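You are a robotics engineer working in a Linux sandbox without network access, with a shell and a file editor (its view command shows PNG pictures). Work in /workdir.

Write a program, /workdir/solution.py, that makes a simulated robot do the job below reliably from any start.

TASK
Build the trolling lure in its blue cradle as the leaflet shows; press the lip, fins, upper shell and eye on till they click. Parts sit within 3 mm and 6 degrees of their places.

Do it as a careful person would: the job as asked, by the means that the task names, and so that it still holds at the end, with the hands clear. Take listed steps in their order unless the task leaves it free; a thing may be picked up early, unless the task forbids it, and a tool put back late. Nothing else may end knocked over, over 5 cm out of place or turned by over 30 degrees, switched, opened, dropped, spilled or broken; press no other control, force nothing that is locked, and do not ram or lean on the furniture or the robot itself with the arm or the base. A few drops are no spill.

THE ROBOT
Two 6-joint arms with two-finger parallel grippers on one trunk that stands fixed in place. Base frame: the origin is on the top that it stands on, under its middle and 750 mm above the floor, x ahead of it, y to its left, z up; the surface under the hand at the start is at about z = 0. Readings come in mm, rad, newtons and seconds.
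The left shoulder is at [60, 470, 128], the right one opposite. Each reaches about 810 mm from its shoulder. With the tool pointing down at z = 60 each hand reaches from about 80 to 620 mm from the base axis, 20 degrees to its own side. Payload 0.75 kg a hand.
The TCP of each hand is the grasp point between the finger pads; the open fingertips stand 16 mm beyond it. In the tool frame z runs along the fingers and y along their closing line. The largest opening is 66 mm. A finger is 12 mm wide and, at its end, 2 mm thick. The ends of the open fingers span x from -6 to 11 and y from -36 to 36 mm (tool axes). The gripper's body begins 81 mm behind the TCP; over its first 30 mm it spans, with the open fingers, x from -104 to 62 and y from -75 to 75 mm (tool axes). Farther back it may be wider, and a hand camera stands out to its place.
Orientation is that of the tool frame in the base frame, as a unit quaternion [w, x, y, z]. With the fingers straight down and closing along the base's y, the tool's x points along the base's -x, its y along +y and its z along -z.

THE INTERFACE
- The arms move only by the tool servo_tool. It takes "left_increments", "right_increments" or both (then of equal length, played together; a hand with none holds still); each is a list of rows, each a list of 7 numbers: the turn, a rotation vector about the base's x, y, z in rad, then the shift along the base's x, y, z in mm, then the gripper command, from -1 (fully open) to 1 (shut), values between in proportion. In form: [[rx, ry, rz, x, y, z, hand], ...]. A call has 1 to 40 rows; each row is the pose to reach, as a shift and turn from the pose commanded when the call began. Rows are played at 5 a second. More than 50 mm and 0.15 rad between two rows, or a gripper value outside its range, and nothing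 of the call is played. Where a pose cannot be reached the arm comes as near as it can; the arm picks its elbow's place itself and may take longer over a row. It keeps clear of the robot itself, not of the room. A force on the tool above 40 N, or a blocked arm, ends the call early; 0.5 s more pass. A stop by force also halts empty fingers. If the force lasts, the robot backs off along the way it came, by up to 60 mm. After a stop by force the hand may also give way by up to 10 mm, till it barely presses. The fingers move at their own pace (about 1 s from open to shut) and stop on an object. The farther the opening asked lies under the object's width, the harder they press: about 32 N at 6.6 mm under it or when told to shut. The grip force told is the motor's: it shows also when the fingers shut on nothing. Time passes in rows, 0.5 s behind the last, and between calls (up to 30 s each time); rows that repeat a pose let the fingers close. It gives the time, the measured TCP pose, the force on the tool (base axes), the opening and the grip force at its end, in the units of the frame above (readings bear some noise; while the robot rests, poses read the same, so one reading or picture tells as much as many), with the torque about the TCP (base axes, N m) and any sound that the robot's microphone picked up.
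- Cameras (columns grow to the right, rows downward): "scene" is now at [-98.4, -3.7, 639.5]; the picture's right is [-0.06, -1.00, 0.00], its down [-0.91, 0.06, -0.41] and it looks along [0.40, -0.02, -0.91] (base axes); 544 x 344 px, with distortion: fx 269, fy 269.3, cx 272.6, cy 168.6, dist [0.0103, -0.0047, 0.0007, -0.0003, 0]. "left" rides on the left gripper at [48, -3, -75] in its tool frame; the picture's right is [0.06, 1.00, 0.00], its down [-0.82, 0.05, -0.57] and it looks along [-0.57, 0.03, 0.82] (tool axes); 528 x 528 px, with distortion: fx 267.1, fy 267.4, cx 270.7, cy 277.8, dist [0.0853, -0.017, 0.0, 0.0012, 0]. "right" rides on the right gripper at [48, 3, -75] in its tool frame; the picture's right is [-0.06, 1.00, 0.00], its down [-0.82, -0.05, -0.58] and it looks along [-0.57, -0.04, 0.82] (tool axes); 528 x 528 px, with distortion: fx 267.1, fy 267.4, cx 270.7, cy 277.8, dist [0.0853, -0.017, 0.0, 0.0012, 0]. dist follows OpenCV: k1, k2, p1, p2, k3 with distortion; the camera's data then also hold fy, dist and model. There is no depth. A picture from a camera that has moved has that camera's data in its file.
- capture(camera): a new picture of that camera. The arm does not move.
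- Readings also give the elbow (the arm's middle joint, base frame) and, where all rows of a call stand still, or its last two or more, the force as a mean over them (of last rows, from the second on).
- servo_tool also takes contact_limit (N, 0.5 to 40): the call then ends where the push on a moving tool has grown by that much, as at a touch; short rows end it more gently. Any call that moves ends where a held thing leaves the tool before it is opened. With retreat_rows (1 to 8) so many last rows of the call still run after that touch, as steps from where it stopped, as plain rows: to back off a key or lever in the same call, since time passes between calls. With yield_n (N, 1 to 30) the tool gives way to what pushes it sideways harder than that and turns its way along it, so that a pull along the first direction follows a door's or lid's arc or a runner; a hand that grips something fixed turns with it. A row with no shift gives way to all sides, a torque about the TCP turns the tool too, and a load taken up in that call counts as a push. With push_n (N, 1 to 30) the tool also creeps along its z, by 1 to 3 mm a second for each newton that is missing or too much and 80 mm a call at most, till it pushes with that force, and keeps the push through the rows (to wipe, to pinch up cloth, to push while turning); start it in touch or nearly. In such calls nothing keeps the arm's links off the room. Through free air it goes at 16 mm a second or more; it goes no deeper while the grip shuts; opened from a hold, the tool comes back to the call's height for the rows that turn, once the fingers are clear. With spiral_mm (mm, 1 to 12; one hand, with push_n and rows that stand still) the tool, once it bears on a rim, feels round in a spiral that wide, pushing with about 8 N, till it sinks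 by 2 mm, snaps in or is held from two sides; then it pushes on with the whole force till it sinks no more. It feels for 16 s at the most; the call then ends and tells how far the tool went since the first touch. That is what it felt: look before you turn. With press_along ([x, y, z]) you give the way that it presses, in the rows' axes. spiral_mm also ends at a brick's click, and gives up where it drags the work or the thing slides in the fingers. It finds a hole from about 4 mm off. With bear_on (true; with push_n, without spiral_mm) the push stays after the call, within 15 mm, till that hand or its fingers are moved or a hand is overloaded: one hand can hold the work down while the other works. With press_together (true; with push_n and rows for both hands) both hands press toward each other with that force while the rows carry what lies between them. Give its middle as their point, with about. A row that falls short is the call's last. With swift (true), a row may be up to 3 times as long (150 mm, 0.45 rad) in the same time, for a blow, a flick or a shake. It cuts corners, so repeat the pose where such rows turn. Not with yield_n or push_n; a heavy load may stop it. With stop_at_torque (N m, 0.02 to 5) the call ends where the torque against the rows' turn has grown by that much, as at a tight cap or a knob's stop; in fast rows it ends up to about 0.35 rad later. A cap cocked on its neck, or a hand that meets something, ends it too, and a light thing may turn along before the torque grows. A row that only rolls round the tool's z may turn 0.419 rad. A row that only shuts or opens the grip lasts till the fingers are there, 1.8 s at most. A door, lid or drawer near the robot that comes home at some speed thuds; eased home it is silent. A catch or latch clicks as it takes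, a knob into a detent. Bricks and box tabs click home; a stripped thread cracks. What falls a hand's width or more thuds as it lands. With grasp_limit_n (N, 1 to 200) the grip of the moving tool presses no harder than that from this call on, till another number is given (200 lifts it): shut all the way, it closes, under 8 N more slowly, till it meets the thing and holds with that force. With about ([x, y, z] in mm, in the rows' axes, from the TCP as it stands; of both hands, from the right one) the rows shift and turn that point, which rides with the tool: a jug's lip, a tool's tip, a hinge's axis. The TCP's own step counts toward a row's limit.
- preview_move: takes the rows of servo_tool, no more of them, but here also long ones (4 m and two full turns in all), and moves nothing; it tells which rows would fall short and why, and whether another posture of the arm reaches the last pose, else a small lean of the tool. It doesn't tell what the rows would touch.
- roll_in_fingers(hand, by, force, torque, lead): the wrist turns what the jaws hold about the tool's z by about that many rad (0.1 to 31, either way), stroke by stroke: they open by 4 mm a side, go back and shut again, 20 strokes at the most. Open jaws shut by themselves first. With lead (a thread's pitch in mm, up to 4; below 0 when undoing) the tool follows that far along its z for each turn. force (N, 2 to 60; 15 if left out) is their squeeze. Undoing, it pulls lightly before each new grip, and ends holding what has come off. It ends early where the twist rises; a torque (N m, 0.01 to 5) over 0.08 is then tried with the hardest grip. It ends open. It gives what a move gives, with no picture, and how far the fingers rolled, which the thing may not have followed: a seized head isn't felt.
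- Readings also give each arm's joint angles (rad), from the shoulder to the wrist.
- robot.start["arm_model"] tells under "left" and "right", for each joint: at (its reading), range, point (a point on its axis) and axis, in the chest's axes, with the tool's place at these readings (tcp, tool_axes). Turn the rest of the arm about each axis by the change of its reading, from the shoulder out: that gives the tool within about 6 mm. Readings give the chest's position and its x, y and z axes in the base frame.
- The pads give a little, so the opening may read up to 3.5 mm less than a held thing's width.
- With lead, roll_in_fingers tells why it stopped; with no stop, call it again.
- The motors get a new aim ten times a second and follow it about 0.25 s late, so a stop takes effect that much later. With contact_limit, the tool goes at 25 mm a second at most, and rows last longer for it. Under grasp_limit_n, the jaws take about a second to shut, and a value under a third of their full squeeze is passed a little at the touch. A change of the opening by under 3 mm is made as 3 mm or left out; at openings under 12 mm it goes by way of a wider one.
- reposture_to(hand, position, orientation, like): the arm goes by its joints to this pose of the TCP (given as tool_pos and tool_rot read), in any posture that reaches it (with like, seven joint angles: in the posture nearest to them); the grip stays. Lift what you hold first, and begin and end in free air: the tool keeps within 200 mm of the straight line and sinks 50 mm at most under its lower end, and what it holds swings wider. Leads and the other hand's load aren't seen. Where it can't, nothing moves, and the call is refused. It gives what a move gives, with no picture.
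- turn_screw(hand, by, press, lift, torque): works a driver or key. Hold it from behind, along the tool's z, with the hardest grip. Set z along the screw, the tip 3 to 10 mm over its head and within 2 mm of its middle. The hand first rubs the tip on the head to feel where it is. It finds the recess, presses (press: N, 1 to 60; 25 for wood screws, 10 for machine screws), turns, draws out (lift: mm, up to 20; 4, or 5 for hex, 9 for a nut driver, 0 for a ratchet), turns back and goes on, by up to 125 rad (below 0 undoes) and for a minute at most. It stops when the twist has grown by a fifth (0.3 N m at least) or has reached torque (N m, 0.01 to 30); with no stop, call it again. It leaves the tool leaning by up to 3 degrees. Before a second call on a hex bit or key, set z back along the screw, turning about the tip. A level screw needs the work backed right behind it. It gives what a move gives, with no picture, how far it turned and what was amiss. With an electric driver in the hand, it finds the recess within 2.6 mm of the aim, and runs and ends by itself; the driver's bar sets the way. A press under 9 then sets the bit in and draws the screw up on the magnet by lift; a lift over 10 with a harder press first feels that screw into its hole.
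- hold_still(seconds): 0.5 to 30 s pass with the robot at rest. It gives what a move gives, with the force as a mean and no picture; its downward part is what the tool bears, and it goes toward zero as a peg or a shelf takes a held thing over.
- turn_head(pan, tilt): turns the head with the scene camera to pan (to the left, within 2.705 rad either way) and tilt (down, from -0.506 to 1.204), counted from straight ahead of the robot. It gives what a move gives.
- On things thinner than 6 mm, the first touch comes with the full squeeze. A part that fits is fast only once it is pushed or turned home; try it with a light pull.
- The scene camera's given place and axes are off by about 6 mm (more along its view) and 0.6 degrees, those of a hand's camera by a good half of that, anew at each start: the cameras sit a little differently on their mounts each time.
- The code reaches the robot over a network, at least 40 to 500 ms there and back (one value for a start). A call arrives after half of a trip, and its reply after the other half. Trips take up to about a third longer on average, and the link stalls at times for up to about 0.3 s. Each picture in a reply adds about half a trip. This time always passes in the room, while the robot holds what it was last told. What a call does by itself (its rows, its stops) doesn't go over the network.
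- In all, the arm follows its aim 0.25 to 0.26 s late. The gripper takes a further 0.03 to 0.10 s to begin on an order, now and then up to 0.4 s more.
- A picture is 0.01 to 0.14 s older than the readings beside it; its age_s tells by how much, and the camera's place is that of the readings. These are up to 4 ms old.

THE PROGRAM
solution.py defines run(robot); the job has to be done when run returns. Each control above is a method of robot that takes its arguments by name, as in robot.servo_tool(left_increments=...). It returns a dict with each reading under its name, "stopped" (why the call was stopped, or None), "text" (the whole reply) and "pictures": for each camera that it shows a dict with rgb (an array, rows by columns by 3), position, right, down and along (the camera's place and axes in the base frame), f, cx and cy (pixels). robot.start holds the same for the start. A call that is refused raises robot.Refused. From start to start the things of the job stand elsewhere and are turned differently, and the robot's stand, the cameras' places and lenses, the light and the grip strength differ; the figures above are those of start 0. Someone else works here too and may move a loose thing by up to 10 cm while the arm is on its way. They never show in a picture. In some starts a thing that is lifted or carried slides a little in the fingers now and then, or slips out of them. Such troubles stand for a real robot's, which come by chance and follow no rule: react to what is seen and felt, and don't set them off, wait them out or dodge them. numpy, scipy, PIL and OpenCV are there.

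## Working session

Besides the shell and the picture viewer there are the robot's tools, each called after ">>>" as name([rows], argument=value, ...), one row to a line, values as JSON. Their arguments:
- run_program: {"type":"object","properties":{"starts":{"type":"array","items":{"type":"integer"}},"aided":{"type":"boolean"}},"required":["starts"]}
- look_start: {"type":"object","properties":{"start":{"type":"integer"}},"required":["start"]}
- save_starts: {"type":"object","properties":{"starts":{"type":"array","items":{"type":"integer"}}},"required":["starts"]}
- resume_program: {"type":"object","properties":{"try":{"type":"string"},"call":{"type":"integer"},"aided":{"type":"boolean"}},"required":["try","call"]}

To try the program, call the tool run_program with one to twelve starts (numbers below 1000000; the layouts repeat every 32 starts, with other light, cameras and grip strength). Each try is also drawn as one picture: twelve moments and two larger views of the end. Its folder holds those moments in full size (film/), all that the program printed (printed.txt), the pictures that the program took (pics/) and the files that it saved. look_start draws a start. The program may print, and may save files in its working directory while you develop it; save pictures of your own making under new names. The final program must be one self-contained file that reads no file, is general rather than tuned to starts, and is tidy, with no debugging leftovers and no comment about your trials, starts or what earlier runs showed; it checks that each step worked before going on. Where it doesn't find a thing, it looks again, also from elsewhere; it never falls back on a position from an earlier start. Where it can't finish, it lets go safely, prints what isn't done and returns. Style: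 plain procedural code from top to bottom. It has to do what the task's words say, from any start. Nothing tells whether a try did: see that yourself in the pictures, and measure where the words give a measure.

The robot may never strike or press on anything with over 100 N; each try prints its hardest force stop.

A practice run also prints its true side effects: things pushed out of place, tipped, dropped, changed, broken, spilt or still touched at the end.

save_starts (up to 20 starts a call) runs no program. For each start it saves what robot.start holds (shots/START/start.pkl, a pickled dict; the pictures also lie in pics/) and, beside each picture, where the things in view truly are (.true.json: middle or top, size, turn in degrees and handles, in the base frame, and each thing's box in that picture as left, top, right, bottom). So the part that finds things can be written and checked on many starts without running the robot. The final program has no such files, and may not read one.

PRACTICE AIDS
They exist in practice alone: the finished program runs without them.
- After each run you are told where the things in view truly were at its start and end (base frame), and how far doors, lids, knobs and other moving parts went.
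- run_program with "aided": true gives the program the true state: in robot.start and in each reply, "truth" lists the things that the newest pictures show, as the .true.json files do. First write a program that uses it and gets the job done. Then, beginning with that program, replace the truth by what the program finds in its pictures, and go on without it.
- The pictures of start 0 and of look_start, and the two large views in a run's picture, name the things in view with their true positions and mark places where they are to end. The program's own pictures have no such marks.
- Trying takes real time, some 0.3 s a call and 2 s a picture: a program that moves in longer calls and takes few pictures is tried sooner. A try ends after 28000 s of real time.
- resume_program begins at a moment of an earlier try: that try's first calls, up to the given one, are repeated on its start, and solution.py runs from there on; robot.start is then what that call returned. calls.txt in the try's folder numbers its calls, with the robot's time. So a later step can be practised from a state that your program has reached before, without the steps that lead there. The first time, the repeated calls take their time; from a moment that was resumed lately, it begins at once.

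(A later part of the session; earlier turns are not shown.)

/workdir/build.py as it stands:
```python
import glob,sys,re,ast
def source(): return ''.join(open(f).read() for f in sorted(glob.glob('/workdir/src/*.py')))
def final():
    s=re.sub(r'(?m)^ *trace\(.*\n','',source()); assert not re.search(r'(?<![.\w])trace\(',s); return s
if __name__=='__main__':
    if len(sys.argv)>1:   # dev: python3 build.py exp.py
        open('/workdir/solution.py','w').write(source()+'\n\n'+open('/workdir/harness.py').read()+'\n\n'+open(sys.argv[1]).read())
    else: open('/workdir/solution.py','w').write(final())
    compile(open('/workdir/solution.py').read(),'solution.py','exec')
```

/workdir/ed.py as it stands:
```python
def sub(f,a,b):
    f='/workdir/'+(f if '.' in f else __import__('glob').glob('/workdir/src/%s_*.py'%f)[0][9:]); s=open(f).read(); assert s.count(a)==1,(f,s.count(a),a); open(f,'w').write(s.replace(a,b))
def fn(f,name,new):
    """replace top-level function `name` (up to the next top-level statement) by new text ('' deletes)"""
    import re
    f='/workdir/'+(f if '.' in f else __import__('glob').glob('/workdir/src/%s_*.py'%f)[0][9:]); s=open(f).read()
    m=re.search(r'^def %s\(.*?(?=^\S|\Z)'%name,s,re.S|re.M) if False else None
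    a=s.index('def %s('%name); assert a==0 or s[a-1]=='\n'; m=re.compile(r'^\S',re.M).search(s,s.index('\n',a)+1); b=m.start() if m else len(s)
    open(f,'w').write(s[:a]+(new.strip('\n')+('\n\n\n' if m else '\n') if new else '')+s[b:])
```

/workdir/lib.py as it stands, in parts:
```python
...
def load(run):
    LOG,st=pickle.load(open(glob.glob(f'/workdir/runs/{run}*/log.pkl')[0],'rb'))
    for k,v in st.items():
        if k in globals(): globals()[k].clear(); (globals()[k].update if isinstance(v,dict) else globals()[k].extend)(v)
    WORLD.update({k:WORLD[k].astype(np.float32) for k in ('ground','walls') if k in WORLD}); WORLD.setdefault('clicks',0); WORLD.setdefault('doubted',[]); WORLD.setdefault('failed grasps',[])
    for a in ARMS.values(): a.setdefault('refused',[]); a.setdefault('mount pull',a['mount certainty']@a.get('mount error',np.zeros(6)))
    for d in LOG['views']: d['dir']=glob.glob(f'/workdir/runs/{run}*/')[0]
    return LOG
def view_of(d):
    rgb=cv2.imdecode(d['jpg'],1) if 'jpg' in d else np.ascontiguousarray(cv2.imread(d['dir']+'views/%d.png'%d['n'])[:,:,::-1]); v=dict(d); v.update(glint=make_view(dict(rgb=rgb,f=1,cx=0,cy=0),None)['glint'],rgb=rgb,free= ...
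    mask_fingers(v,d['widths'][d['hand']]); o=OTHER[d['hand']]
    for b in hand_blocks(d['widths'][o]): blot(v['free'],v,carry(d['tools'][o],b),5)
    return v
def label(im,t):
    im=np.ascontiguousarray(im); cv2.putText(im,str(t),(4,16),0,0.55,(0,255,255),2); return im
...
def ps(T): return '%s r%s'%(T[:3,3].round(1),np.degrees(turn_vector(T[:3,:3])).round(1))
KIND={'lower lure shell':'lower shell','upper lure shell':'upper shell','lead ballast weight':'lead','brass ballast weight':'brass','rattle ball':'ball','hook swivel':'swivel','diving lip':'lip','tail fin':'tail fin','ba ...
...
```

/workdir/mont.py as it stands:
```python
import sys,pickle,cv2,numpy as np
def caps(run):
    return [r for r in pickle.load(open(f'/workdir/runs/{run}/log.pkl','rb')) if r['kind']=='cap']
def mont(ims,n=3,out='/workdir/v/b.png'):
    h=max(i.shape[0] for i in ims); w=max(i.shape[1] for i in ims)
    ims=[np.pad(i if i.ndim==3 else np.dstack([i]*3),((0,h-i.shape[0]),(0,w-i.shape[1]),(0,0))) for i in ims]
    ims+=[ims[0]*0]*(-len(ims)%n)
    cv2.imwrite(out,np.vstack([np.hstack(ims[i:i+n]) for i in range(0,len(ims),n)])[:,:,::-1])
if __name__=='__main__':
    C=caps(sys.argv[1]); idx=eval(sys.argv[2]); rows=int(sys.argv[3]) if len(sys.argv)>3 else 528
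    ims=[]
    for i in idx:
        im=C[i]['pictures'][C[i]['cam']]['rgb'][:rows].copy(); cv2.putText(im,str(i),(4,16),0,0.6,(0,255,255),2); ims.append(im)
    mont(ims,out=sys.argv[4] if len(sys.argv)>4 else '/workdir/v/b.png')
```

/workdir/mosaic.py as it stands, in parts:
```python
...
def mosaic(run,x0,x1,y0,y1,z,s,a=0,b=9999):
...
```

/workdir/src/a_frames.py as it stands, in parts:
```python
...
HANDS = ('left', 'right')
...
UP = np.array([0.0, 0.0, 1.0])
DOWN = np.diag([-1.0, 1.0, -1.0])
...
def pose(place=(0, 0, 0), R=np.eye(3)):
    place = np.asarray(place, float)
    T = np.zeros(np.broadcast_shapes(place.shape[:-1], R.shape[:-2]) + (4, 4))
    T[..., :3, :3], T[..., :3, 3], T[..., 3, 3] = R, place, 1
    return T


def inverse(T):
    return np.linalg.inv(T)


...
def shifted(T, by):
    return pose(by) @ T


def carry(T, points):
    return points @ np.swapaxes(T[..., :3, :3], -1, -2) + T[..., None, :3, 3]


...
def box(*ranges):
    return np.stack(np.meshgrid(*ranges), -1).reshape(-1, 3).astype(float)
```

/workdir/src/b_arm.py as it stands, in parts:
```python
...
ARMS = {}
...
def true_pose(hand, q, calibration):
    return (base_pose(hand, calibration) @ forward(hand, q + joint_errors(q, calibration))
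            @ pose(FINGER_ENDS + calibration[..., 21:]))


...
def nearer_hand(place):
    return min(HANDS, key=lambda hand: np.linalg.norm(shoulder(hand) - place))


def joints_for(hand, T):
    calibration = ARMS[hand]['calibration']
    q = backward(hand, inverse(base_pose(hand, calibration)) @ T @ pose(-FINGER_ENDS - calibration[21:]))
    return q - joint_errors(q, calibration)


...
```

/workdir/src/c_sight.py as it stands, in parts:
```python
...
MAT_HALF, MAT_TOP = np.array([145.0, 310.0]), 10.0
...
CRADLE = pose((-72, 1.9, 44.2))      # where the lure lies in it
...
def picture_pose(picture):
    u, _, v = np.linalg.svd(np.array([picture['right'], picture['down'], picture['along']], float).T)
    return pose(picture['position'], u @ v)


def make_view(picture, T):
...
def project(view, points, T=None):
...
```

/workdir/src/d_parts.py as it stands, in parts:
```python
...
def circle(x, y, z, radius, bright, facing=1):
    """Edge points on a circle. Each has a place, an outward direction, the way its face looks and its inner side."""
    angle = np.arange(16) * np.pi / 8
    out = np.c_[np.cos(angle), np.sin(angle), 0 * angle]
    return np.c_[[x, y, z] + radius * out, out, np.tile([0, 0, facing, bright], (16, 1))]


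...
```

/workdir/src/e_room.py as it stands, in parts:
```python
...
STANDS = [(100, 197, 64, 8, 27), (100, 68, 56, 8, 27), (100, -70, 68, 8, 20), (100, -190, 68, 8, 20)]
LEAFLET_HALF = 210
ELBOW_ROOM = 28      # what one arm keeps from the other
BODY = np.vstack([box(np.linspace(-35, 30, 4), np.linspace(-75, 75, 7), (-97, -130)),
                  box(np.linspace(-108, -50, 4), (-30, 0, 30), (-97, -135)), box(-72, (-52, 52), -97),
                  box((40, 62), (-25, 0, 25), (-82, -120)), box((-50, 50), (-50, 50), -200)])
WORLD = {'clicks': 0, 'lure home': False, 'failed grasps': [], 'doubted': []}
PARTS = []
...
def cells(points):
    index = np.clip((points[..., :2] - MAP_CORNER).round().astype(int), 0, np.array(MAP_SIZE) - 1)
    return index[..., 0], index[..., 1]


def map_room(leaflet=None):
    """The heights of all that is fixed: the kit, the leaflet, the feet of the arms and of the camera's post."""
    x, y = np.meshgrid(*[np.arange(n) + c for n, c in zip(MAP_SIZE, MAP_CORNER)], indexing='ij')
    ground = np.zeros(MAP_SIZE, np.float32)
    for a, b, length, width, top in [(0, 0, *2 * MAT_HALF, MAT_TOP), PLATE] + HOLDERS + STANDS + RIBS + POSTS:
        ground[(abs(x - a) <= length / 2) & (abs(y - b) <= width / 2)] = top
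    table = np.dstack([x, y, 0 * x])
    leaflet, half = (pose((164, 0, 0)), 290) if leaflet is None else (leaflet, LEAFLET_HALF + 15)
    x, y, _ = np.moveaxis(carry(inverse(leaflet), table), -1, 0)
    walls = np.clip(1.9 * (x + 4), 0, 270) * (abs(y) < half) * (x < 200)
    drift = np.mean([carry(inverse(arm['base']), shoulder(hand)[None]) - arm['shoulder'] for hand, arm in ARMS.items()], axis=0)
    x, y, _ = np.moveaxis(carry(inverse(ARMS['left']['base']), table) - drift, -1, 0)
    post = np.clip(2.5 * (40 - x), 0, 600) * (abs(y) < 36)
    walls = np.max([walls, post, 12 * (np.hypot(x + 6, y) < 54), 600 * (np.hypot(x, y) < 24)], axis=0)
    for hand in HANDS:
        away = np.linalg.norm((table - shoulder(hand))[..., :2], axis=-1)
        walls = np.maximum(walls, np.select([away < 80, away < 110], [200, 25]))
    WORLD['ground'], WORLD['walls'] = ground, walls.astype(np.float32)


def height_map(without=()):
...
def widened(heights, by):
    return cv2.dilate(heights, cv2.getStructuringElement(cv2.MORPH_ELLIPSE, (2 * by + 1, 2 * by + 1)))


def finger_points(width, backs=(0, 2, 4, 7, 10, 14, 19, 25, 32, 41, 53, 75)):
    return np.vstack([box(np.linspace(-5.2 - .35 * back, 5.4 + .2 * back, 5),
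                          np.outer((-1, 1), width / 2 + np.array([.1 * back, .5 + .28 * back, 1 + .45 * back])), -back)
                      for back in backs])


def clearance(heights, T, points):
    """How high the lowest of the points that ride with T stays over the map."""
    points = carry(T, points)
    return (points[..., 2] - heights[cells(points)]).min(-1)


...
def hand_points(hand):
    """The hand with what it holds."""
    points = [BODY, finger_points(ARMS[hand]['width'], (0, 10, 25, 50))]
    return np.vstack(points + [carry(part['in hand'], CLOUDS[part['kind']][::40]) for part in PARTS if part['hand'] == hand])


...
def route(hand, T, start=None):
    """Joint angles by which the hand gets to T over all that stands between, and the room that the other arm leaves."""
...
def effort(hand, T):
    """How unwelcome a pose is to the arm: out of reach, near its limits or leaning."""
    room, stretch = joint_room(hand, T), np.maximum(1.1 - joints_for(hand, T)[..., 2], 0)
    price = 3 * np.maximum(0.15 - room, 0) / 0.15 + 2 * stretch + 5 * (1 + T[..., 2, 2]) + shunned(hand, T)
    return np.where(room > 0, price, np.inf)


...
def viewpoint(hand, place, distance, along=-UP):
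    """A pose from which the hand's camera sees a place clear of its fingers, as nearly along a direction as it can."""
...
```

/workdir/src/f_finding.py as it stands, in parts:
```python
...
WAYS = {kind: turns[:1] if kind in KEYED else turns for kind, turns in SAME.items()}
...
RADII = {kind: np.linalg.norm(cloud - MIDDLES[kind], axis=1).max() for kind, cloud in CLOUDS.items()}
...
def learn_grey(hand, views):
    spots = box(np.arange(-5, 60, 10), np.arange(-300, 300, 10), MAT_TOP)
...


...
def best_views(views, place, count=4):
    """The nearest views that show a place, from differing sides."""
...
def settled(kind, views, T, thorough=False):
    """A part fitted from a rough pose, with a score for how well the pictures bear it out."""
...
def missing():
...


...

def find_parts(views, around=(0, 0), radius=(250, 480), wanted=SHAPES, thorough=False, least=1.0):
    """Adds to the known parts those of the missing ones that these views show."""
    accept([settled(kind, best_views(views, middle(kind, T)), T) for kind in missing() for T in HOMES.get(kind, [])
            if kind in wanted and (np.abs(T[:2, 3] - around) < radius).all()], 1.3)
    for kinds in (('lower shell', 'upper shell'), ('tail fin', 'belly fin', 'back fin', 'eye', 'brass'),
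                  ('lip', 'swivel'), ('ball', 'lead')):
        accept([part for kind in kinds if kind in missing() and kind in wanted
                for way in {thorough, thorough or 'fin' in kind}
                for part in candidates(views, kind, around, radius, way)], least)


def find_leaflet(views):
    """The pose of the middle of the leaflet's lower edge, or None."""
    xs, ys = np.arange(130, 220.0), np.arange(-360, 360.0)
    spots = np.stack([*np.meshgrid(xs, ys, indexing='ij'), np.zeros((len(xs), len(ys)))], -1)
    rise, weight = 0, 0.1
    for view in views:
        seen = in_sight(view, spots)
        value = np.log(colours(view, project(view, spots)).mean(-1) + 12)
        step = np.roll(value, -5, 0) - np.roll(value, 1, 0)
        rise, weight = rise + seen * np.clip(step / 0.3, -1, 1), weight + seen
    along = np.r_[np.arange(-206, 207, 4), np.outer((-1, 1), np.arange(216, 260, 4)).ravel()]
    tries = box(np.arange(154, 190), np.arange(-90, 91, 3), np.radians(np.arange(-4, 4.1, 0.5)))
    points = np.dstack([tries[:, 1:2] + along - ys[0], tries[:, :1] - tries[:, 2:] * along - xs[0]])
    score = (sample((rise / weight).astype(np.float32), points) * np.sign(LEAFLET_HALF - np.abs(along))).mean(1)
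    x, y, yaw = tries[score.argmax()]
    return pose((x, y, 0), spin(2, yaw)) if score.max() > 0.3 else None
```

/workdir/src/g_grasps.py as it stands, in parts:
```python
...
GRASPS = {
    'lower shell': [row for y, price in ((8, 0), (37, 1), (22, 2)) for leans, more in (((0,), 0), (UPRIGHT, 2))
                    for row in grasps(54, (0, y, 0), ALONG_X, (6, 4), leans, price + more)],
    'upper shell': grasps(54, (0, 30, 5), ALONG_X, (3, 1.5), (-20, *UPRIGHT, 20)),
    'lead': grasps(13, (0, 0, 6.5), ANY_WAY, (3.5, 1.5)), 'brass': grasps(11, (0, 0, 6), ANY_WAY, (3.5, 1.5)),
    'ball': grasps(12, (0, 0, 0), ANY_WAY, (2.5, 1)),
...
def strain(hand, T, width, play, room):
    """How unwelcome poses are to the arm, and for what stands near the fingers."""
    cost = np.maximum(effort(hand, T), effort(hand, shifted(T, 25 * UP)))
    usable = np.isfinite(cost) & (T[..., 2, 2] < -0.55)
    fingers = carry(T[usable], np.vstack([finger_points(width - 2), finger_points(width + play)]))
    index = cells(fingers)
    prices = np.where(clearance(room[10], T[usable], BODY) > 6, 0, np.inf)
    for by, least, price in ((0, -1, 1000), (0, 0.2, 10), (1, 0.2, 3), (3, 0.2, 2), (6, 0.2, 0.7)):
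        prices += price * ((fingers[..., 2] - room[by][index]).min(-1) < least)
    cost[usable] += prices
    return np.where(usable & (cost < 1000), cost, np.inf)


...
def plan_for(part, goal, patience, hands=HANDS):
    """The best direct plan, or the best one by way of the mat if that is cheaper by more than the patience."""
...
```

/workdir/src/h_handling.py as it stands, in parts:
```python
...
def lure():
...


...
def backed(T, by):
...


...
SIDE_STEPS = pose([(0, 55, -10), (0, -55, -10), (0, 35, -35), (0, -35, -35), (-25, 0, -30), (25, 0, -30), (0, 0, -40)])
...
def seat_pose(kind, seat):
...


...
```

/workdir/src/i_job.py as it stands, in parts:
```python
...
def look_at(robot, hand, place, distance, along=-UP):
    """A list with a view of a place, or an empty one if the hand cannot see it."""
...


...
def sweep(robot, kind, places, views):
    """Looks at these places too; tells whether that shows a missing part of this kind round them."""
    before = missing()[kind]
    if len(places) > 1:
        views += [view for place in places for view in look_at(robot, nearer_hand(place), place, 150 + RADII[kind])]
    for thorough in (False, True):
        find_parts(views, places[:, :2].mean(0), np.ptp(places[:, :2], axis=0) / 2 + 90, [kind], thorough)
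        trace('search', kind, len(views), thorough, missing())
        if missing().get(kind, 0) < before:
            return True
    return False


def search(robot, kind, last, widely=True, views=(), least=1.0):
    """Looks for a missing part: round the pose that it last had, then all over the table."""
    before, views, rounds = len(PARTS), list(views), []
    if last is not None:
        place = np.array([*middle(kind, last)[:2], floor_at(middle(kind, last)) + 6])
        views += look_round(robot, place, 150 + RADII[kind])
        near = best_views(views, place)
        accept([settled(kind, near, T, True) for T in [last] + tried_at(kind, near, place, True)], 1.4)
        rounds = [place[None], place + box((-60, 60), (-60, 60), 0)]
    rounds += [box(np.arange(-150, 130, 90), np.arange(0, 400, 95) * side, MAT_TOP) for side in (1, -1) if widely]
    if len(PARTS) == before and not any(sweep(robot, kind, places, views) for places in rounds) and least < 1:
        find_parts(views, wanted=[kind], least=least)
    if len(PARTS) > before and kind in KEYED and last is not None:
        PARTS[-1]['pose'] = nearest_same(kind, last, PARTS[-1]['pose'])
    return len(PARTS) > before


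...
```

View /workdir/shots/10/pics/000_scene.png

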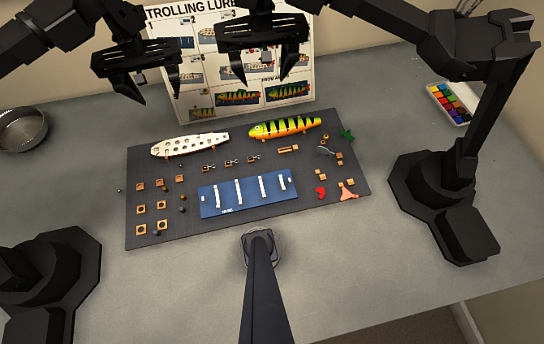

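```bash
cd /workdir; cat > t86.py <<'EOF'
exec(open('lib.py').read())
L=load('017_start42'); views=[view_of(d) for d in L['views'] if d['tag']!='fingers']
print([ (t['name'],t['centre']) for t in L['truth0'] if 'ball' in t['name'] and 'rattle' in t['name']])
lf=find_leaflet(views); print(ps(lf), ps(ARMS['left']['base']))
st=pickle.load(open('shots/10/start.pkl','rb'))
ims=[]
for c in('scene','left'):
    p=st['pictures'][c]; v=make_view(p,picture_pose(p)); u=project(v,np.array([[559,186,6.]]))[0]; print(c,u)
    im=p['rgb'].copy(); cv2.circle(im,tuple(u.round().astype(int)),9,(0,255,255),1); ims.append(cv2.resize(im,None,fx=528/im.shape[0],fy=528/im.shape[0]))
cv2.imwrite('v/b.png',np.hstack(ims)[:,:,::-1])
for f in glob.glob('shots/10/pics/*.true.json'):
    d=json.load(open(f)); d=d if isinstance(d,list) else d.get('things',d); print(f,[t.get('box') for t in d if t['centre'][0]>550 and 'ball' in t['name']], [ (t['name'],t['centre'],t['size']) for t in d if t['name'] not in KIND])
EOF
python3 t86.py
```

```text
[('rattle ball', [233.0, 329.0, 6.0]), ('rattle ball', [265.0, 164.0, 16.0]), ('rattle ball', [559.0, 186.0, 6.0])]Traceback (most recent call last):
  File "/workdir/t86.py", line 4, in <module>
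    lf=find_leaflet(views); print(ps(lf), ps(ARMS['left']['base']))
                                  ~~^^^^
  File "<string>", line 44, in ps
TypeError: 'NoneType' object is not subscriptable
```

View /workdir/v/b.png

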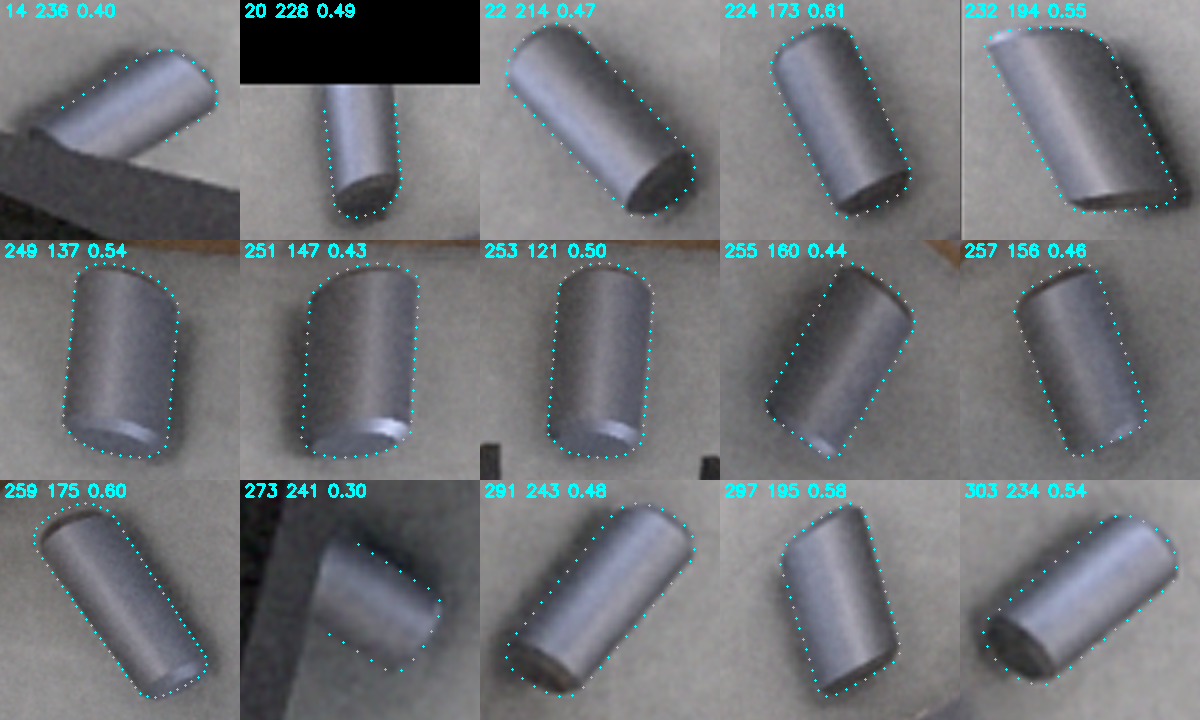

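```bash
cd /workdir; sed -i 's/lf=find_leaflet(views); print(ps(lf), ps(ARMS\[.left.\]\[.base.\]))/print(len(views),find_leaflet(views))/' t86.py; python3 t86.py; cat mosaic.py
```

```text
[('rattle ball', [233.0, 329.0, 6.0]), ('rattle ball', [265.0, 164.0, 16.0]), ('rattle ball', [559.0, 186.0, 6.0])]
26 None
scene [169.42  89.29]
left [291.98 322.51]
shots/10/pics/000_scene.true.json [None] []
shots/10/pics/000_right.true.json [None] []
shots/10/pics/000_left.true.json [[291, 332, 299, 340]] []
# mosaic.py run.start x0 x1 y0 y1 z scale [from to]: best-view ortho mosaic (y to the left, x up)
exec(open('lib.py').read())
def mosaic(run,x0,x1,y0,y1,z,s,a=0,b=9999):
    L=load(run.replace('.','_start')); xs=np.arange(x1,x0,-1/s); ys=np.arange(y1,y0,-1/s)
    P=np.stack([*np.meshgrid(xs,ys,indexing='ij'),np.full((len(xs),len(ys)),z)],-1)
    best=np.zeros(P.shape[:2]); im=np.zeros(P.shape,np.uint8)
    for d in L['views']:
        if not a<=d['n']<=b or d['tools'][d['hand']][2,3]<60: continue
        v=view_of(d); r=P-v['pose'][:3,3]; n=np.linalg.norm(r,axis=-1); w=in_sight(v,P)*(-r[...,2]/n)**3/n
        m=w>best; best[m]=w[m]; im[m]=cv2.remap((255*(v['rgb']/255.)**.7).astype(np.uint8),project(v,P).astype(np.float32),None,cv2.INTER_LINEAR)[m]
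    for x in range(int(np.ceil(x0/50)*50),int(x1),50): cv2.putText(im,str(x),(0,int((x1-x)*s)+4),0,.4,(0,255,255),1)
    for y in range(int(np.ceil(y0/50)*50),int(y1),50): cv2.putText(im,str(y),(int((y1-y)*s)-10,12),0,.4,(0,255,255),1)
    w=(WORLD['walls'][cells(P)]>0).astype(np.uint8); im[cv2.morphologyEx(w,cv2.MORPH_GRADIENT,np.ones((2,2)))>0]=(255,0,255)
    return im
if __name__=='__main__':
    cv2.imwrite('v/b.png',mosaic(sys.argv[1],*map(float,sys.argv[2:]))[:,:,::-1])
```

View /workdir/v/b.png

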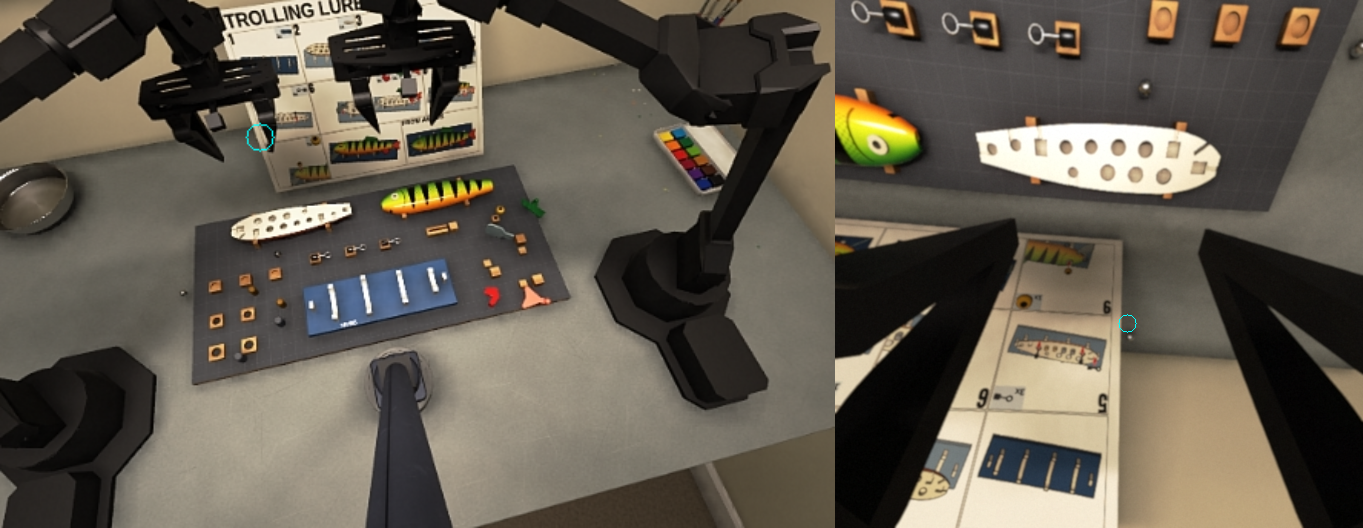

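```bash
cd /workdir; python3 mosaic.py 017.42 100 460 -420 480 0 1.3; python3 - <<'EOF'
exec(open('/workdir/lib.py').read())
import os
for r in sorted(glob.glob('/workdir/runs/01[67]_start*')):
    L=load(os.path.basename(r)); views=[view_of(d) for d in L['views'] if d['tag']!='fingers']; lf=find_leaflet(views)
    off=np.array([t for t in L['truth0'] if t['name']=='upper lure shell'][0]['centre'])-[100,-140,30]
    print(os.path.basename(r)[4:],off[:2],None if lf is None else (lf[:2,3],round(np.degrees(np.arctan2(lf[1,0],lf[0,0])),1)),end='; ')
EOF
```

```text
start32 [218. -50.] (array([177.,  -3.]), np.float64(0.0)); start33 [218.  50.] (array([183.,  45.]), np.float64(1.0)); start34 [218.   0.] (array([184.,  90.]), np.float64(1.0)); start39 [368.  50.] (array([187., -24.]), np.float64(1.0)); start40 [ 318. -100.] (array([186.,  57.]), np.float64(-0.5)); start45 [268.   0.] (array([177., -66.]), np.float64(2.5)); start35 [318.   0.] (array([176.,  15.]), np.float64(0.5)); start36 [218.   0.] (array([179.,  45.]), np.float64(0.5)); start37 [218.  50.] (array([180., -12.]), np.float64(2.0)); start38 [218. -50.] (array([165., -51.]), np.float64(0.0)); start41 [218.  50.] (array([180., -36.]), np.float64(1.0)); start42 [218.   0.] None; start43 [ 368. -100.] (array([171.,  18.]), np.float64(1.5)); start44 [318. -50.] (array([173.,  12.]), np.float64(2.5)); start46 [218.   0.] (array([183., -12.]), np.float64(-1.5)); start47 [218.  50.] (array([173.,   9.]), np.float64(-2.5)); 
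```

View /workdir/v/b.png

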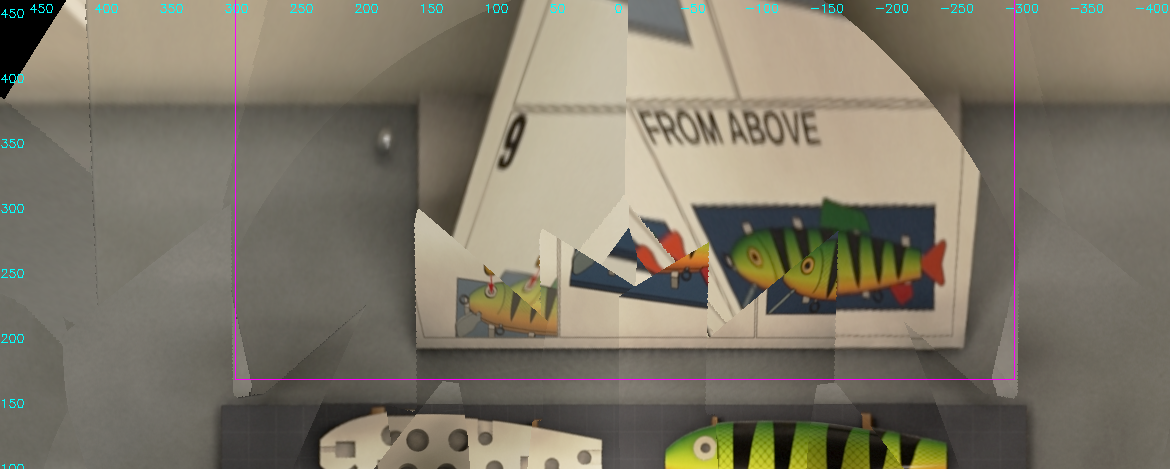

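```bash
cd /workdir; cat > t87.py <<'EOF'
exec(open('mosaic.py').read().split("if __name__")[0])
ims=[]
for r in ['016.32','016.33','016.39','016.40','017.35','017.38','017.43','017.44','017.46','017.47']:
    ims.append(label(mosaic(r,140,490,-600,600,0,.5),r))
cv2.imwrite('v/b.png',np.vstack([np.hstack(ims[i:i+2]) for i in range(0,10,2)])[:,:,::-1])
EOF
python3 t87.py
```

```text
(no output)
```

View /workdir/v/b.png

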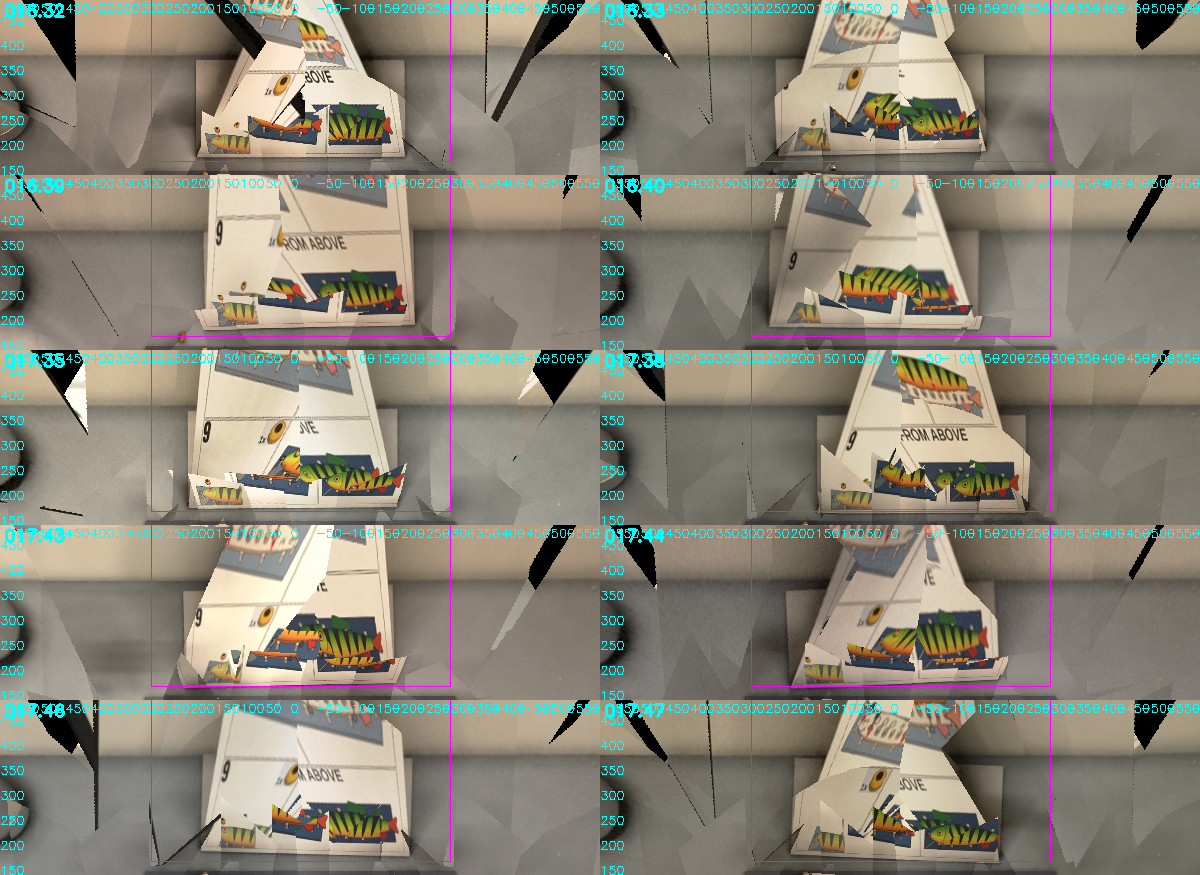

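```bash
cd /workdir; cat > e82.py <<'EOF'
exec(open('ed.py').read())
sub('e','''    table = np.dstack([x, y, 0 * x])
    leaflet, half = (pose((164, 0, 0)), 290) if leaflet is None else (leaflet, LEAFLET_HALF + 15)
''','''    table = np.dstack([x, y, 0 * x])
    leaflet, half = (pose((164, 0, 0)), 310) if leaflet is None else (leaflet, LEAFLET_HALF + 8)
''')
sub('e','''    walls = np.clip(1.9 * (x + 4), 0, 270) * (abs(y) < half) * (x < 200)
''','''    walls = np.maximum(np.clip(1.9 * (x + 4), 0, 270) * (abs(y) < half), 600 * (table[..., 0] > TABLE_END))
''')
sub('e','LEAFLET_HALF = 210\n','LEAFLET_HALF, TABLE_END = 210, 382\n')
sub('e','the kit, the leaflet, the feet','the kit, the leaflet, the wall, the feet')
sub('f','np.arange(130, 220.0), np.arange(-360, 360.0)','np.arange(130, 230.0), np.arange(-390, 390.0)')
sub('f','np.arange(154, 190), np.arange(-90, 91, 3)','np.arange(154, 202), np.arange(-120, 121, 3)')
sub('f','around=(0, 0), radius=(250, 480)','around=(60, 0), radius=(310, 480)')
sub('i','''    rounds += [box(np.arange(-150, 130, 90), np.arange(0, 400, 95) * side, MAT_TOP) for side in (1, -1) if widely]
''','''    rounds += [box(xs, np.arange(y, 400, 95) * side, MAT_TOP) for xs, y in ((np.arange(-150, 130, 90), 0), ((210, 300), 190))
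               for side in (1, -1) if widely]
''')
sub('i','''        views += [view for place in places for view in look_at(robot, nearer_hand(place), place, 150 + RADII[kind])]
''','''        views += [view for place in places[WORLD['walls'][cells(places)] < 50]
                  for view in look_at(robot, nearer_hand(place), place, 150 + RADII[kind])]
''')
EOF
python3 e82.py; cat > t88.py <<'EOF'
exec(open('lib.py').read())
L=load('017_start42'); views=[view_of(d) for d in L['views'] if d['tag']!='fingers']
for h in HANDS: learn_grey(h,[v for v in views if v['hand']==h])
lf=find_leaflet(views); print(ps(lf)); map_room(lf); PARTS.clear(); find_parts(views); print(missing(),[(p['pose'][:3,3].round(),round(p['score'],2)) for p in PARTS if p['kind']=='ball'])
lure()['pose']=CRADLE; lure()['seat']=0
b=[p for p in PARTS if p['kind']=='ball' and p['pose'][0,3]>300][0]
for h in HANDS: ARMS[h]['width']=21
p=plan_for(b,seat_pose('ball',2),9); print(p['price'],p['hand'],p['rest'] is not None,p['tool'].round(2), joints_for(p['hand'],p['tool']))
T=backed(p['tool'],28); sides=T@SIDE_STEPS; print(effort('left',sides),clearance(widened(height_map(),10),sides,hand_points('left')))
stops,room=route('left',T); print([true_pose('left',q,ARMS['left']['calibration'])[:3,3] for q in stops],room)
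stops,room=route('left',CRADLE@pose((0,0,40),DOWN),shifted(p['tool'],22*UP)); print([true_pose('left',q,ARMS['left']['calibration'])[:3,3] for q in stops],room)
print([viewpoint('left',pl,156) is not None for pl in box((210,300),(190,285,380),10)])
EOF
python3 t88.py
```

```text
[192. -54.   0.] r[0. 0. 0.]
{'ball': 1} [(array([ 46., 164.,  16.]), np.float64(0.8)), (array([ 14., 329.,   6.]), np.float64(0.71))]Traceback (most recent call last):
  File "/workdir/t88.py", line 6, in <module>
    b=[p for p in PARTS if p['kind']=='ball' and p['pose'][0,3]>300][0]
      ~~~~~~~~~~~~~~~~~~~~~~~~~~~~~~~~~~~~~~~~~~~~~~~~~~~~~~~~~~~~~~^^^
IndexError: list index out of range
```

```bash
cd /workdir; python3 - <<'EOF'
s=open('t88.py').read()
s=s.replace("b=[p for p in PARTS if p['kind']=='ball' and p['pose'][0,3]>300][0]","bv=best_views(views,np.array([341,186,6.])); b=settled('ball',bv,pose((341,186,6))); print(b['score'],b['pose'][:3,3],[np.linalg.norm(v['pose'][:3,3]-(341,186,6)).round() for v in bv]); PARTS.append(b)")
open('t88.py','w').write(s)
EOF
python3 t88.py
```

```text
[192. -54.   0.] r[0. 0. 0.]
{'ball': 1} [(array([ 46., 164.,  16.]), np.float64(0.8)), (array([ 14., 329.,   6.]), np.float64(0.71))]
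0.18285723336937604 [339.49 185.5    6.  ] [np.float64(371.0), np.float64(576.0)]
inf left False [[ -0.64  -0.     0.77 341.41]
 [ -0.     1.    -0.   185.5 ]
 [ -0.77  -0.    -0.64   4.39]
 [  0.     0.     0.     1.  ]] [-0.73  0.78  1.51  1.42  0.52 -1.85]
[ inf 1.79 3.71 1.79 1.79 3.89 1.79] [ -37.8  -229.38    0.91 -175.44 -173.07 -150.57 -140.19]
[array([ 50.03, 361.11, 225.  ]), array([319.96, 185.51, 225.  ]), array([319.96, 185.51,  22.39])] inf
[array([341.41, 185.5 , 225.  ]), array([-72. ,   1.9, 225. ]), array([-72. ,   1.9,  84.2])] inf
[True, True, True, True, True, True]
```

```bash
cd /workdir; cat >> t88.py <<'EOF'
poses=np.array([r[0] for r in GRASPS['ball']]); T=(b['pose']@WAYS['ball'][:,None]@poses).reshape(-1,4,4)
e=np.maximum(effort('left',T),effort('left',shifted(T,25*UP))); T=T[np.isfinite(e)]; e=e[np.isfinite(e)]; print(len(T))
P=carry(T,np.vstack([BODY,finger_points(21)])); Q=carry(inverse(lf),P)
side=np.where(Q[...,2]<1.37*Q[...,0]+15,Q[...,1]-210,99).min(1); wall=378-P[...,0].max(1); low=carry(T,BODY)[...,2].min(1)
m=np.minimum(side,wall)
for i in np.argsort(-m)[:12]: print(side[i].round(),wall[i].round(),low[i].round(),e[i].round(1),T[i,:3,2],T[i,:3,0])
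EOF
python3 t88.py | tail -13
```

```text
1438
18.0 1.0 4.0 2.5 [ 0.35 -0.56 -0.75] [ 0.63 -0.45  0.63]
20.0 1.0 -15.0 2.3 [ 0.38 -0.66 -0.64] [ 0.32 -0.56  0.77]
17.0 0.0 3.0 2.5 [ 0.35 -0.56 -0.75] [ 0.63 -0.45  0.63]
19.0 0.0 5.0 4.3 [ 0.45 -0.63 -0.63] [-0.56  0.35 -0.75]
19.0 0.0 -16.0 2.3 [ 0.38 -0.66 -0.64] [ 0.32 -0.56  0.77]
19.0 -0.0 -13.0 2.3 [ 0.38 -0.66 -0.64] [ 0.32 -0.56  0.77]
18.0 -0.0 5.0 4.3 [ 0.45 -0.63 -0.63] [-0.56  0.35 -0.75]
18.0 -1.0 -14.0 2.4 [ 0.38 -0.66 -0.64] [ 0.32 -0.56  0.77]
17.0 -1.0 6.0 2.4 [ 0.35 -0.56 -0.75] [ 0.63 -0.45  0.63]
18.0 -1.0 11.0 2.3 [ 0.38 -0.66 -0.64] [-0.32  0.56 -0.77]
18.0 -1.0 7.0 4.1 [ 0.45 -0.63 -0.63] [-0.56  0.35 -0.75]
16.0 -1.0 4.0 2.4 [ 0.35 -0.56 -0.75] [ 0.63 -0.45  0.63]
```

```bash
cd /workdir; cat > e83.py <<'EOF'
exec(open('ed.py').read())
sub('g','''    prices = np.where(clearance(room[10], T[usable], BODY) > 6, 0, np.inf)
''','''    prices = np.select([clearance(room[by], T[usable], BODY) > 6 for by in (10, 6, 3)], [0, 15, 25], np.inf)
''')
EOF
python3 e83.py; cat >> t88.py <<'EOF'
stops,_=route('left',backed(p['tool'],28),ARMS['left']['base']@pose((270,370,175),DOWN))
for a,b_ in zip(stops[:-1],stops[1:]):
    W=true_pose('left',np.linspace(a,b_,7),ARMS['left']['calibration']); P=carry(W,np.vstack([BODY,finger_points(21)])); Q=carry(inverse(lf),P)
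    print(W[:,2,3].round(),np.where(Q[...,2]<1.37*Q[...,0]+15,Q[...,1]-210,99).min(1).round(),(378-P[...,0].max(1)).round())
EOF
python3 t88.py | grep -v "^[0-9.]* -\?[0-9.]* -\?[0-9.]* [0-9.]* \["
```

```text
[192. -54.   0.] r[0. 0. 0.]
{'ball': 1} [(array([ 46., 164.,  16.]), np.float64(0.8)), (array([ 14., 329.,   6.]), np.float64(0.71))]
0.18285723336937604 [339.49 185.5    6.  ] [np.float64(371.0), np.float64(576.0)]
33.67660518522034 left False [[ -0.56   0.69   0.45 341.35]
 [  0.35   0.69  -0.63 184.  ]
 [ -0.75  -0.2   -0.63   7.25]
 [  0.     0.     0.     1.  ]] [-0.38  0.76  1.56 -1.46  0.44  1.63]
[1.85  inf 1.88 4.22 2.94  inf 2.92] [-578.15 -149.48 -423.84   47.55   56.2    18.66   43.73]
[array([328.71, 201.71,  60.  ]), array([328.71, 201.71,  24.88])] inf
[array([341.35, 184.  , 225.  ]), array([-72. ,   1.9, 225. ]), array([-72. ,   1.9,  84.2])] inf
[True, True, True, True, True, True]
1438
[45. 42. 38. 35. 32. 28. 25.] [36. 36. 36. 36. 36. 36. 36.] [12. 12. 11. 11. 11. 12. 12.]
```

```bash
cd /workdir; python3 build.py && cp solution.py old/final_038.py && cp -r src old/src_038 && python3 build.py exp2.py; du -sh runs; df -h /workdir | tail -1
```

```text
15G	runs
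/dev/vda        252G   17G   66G  20% /
```

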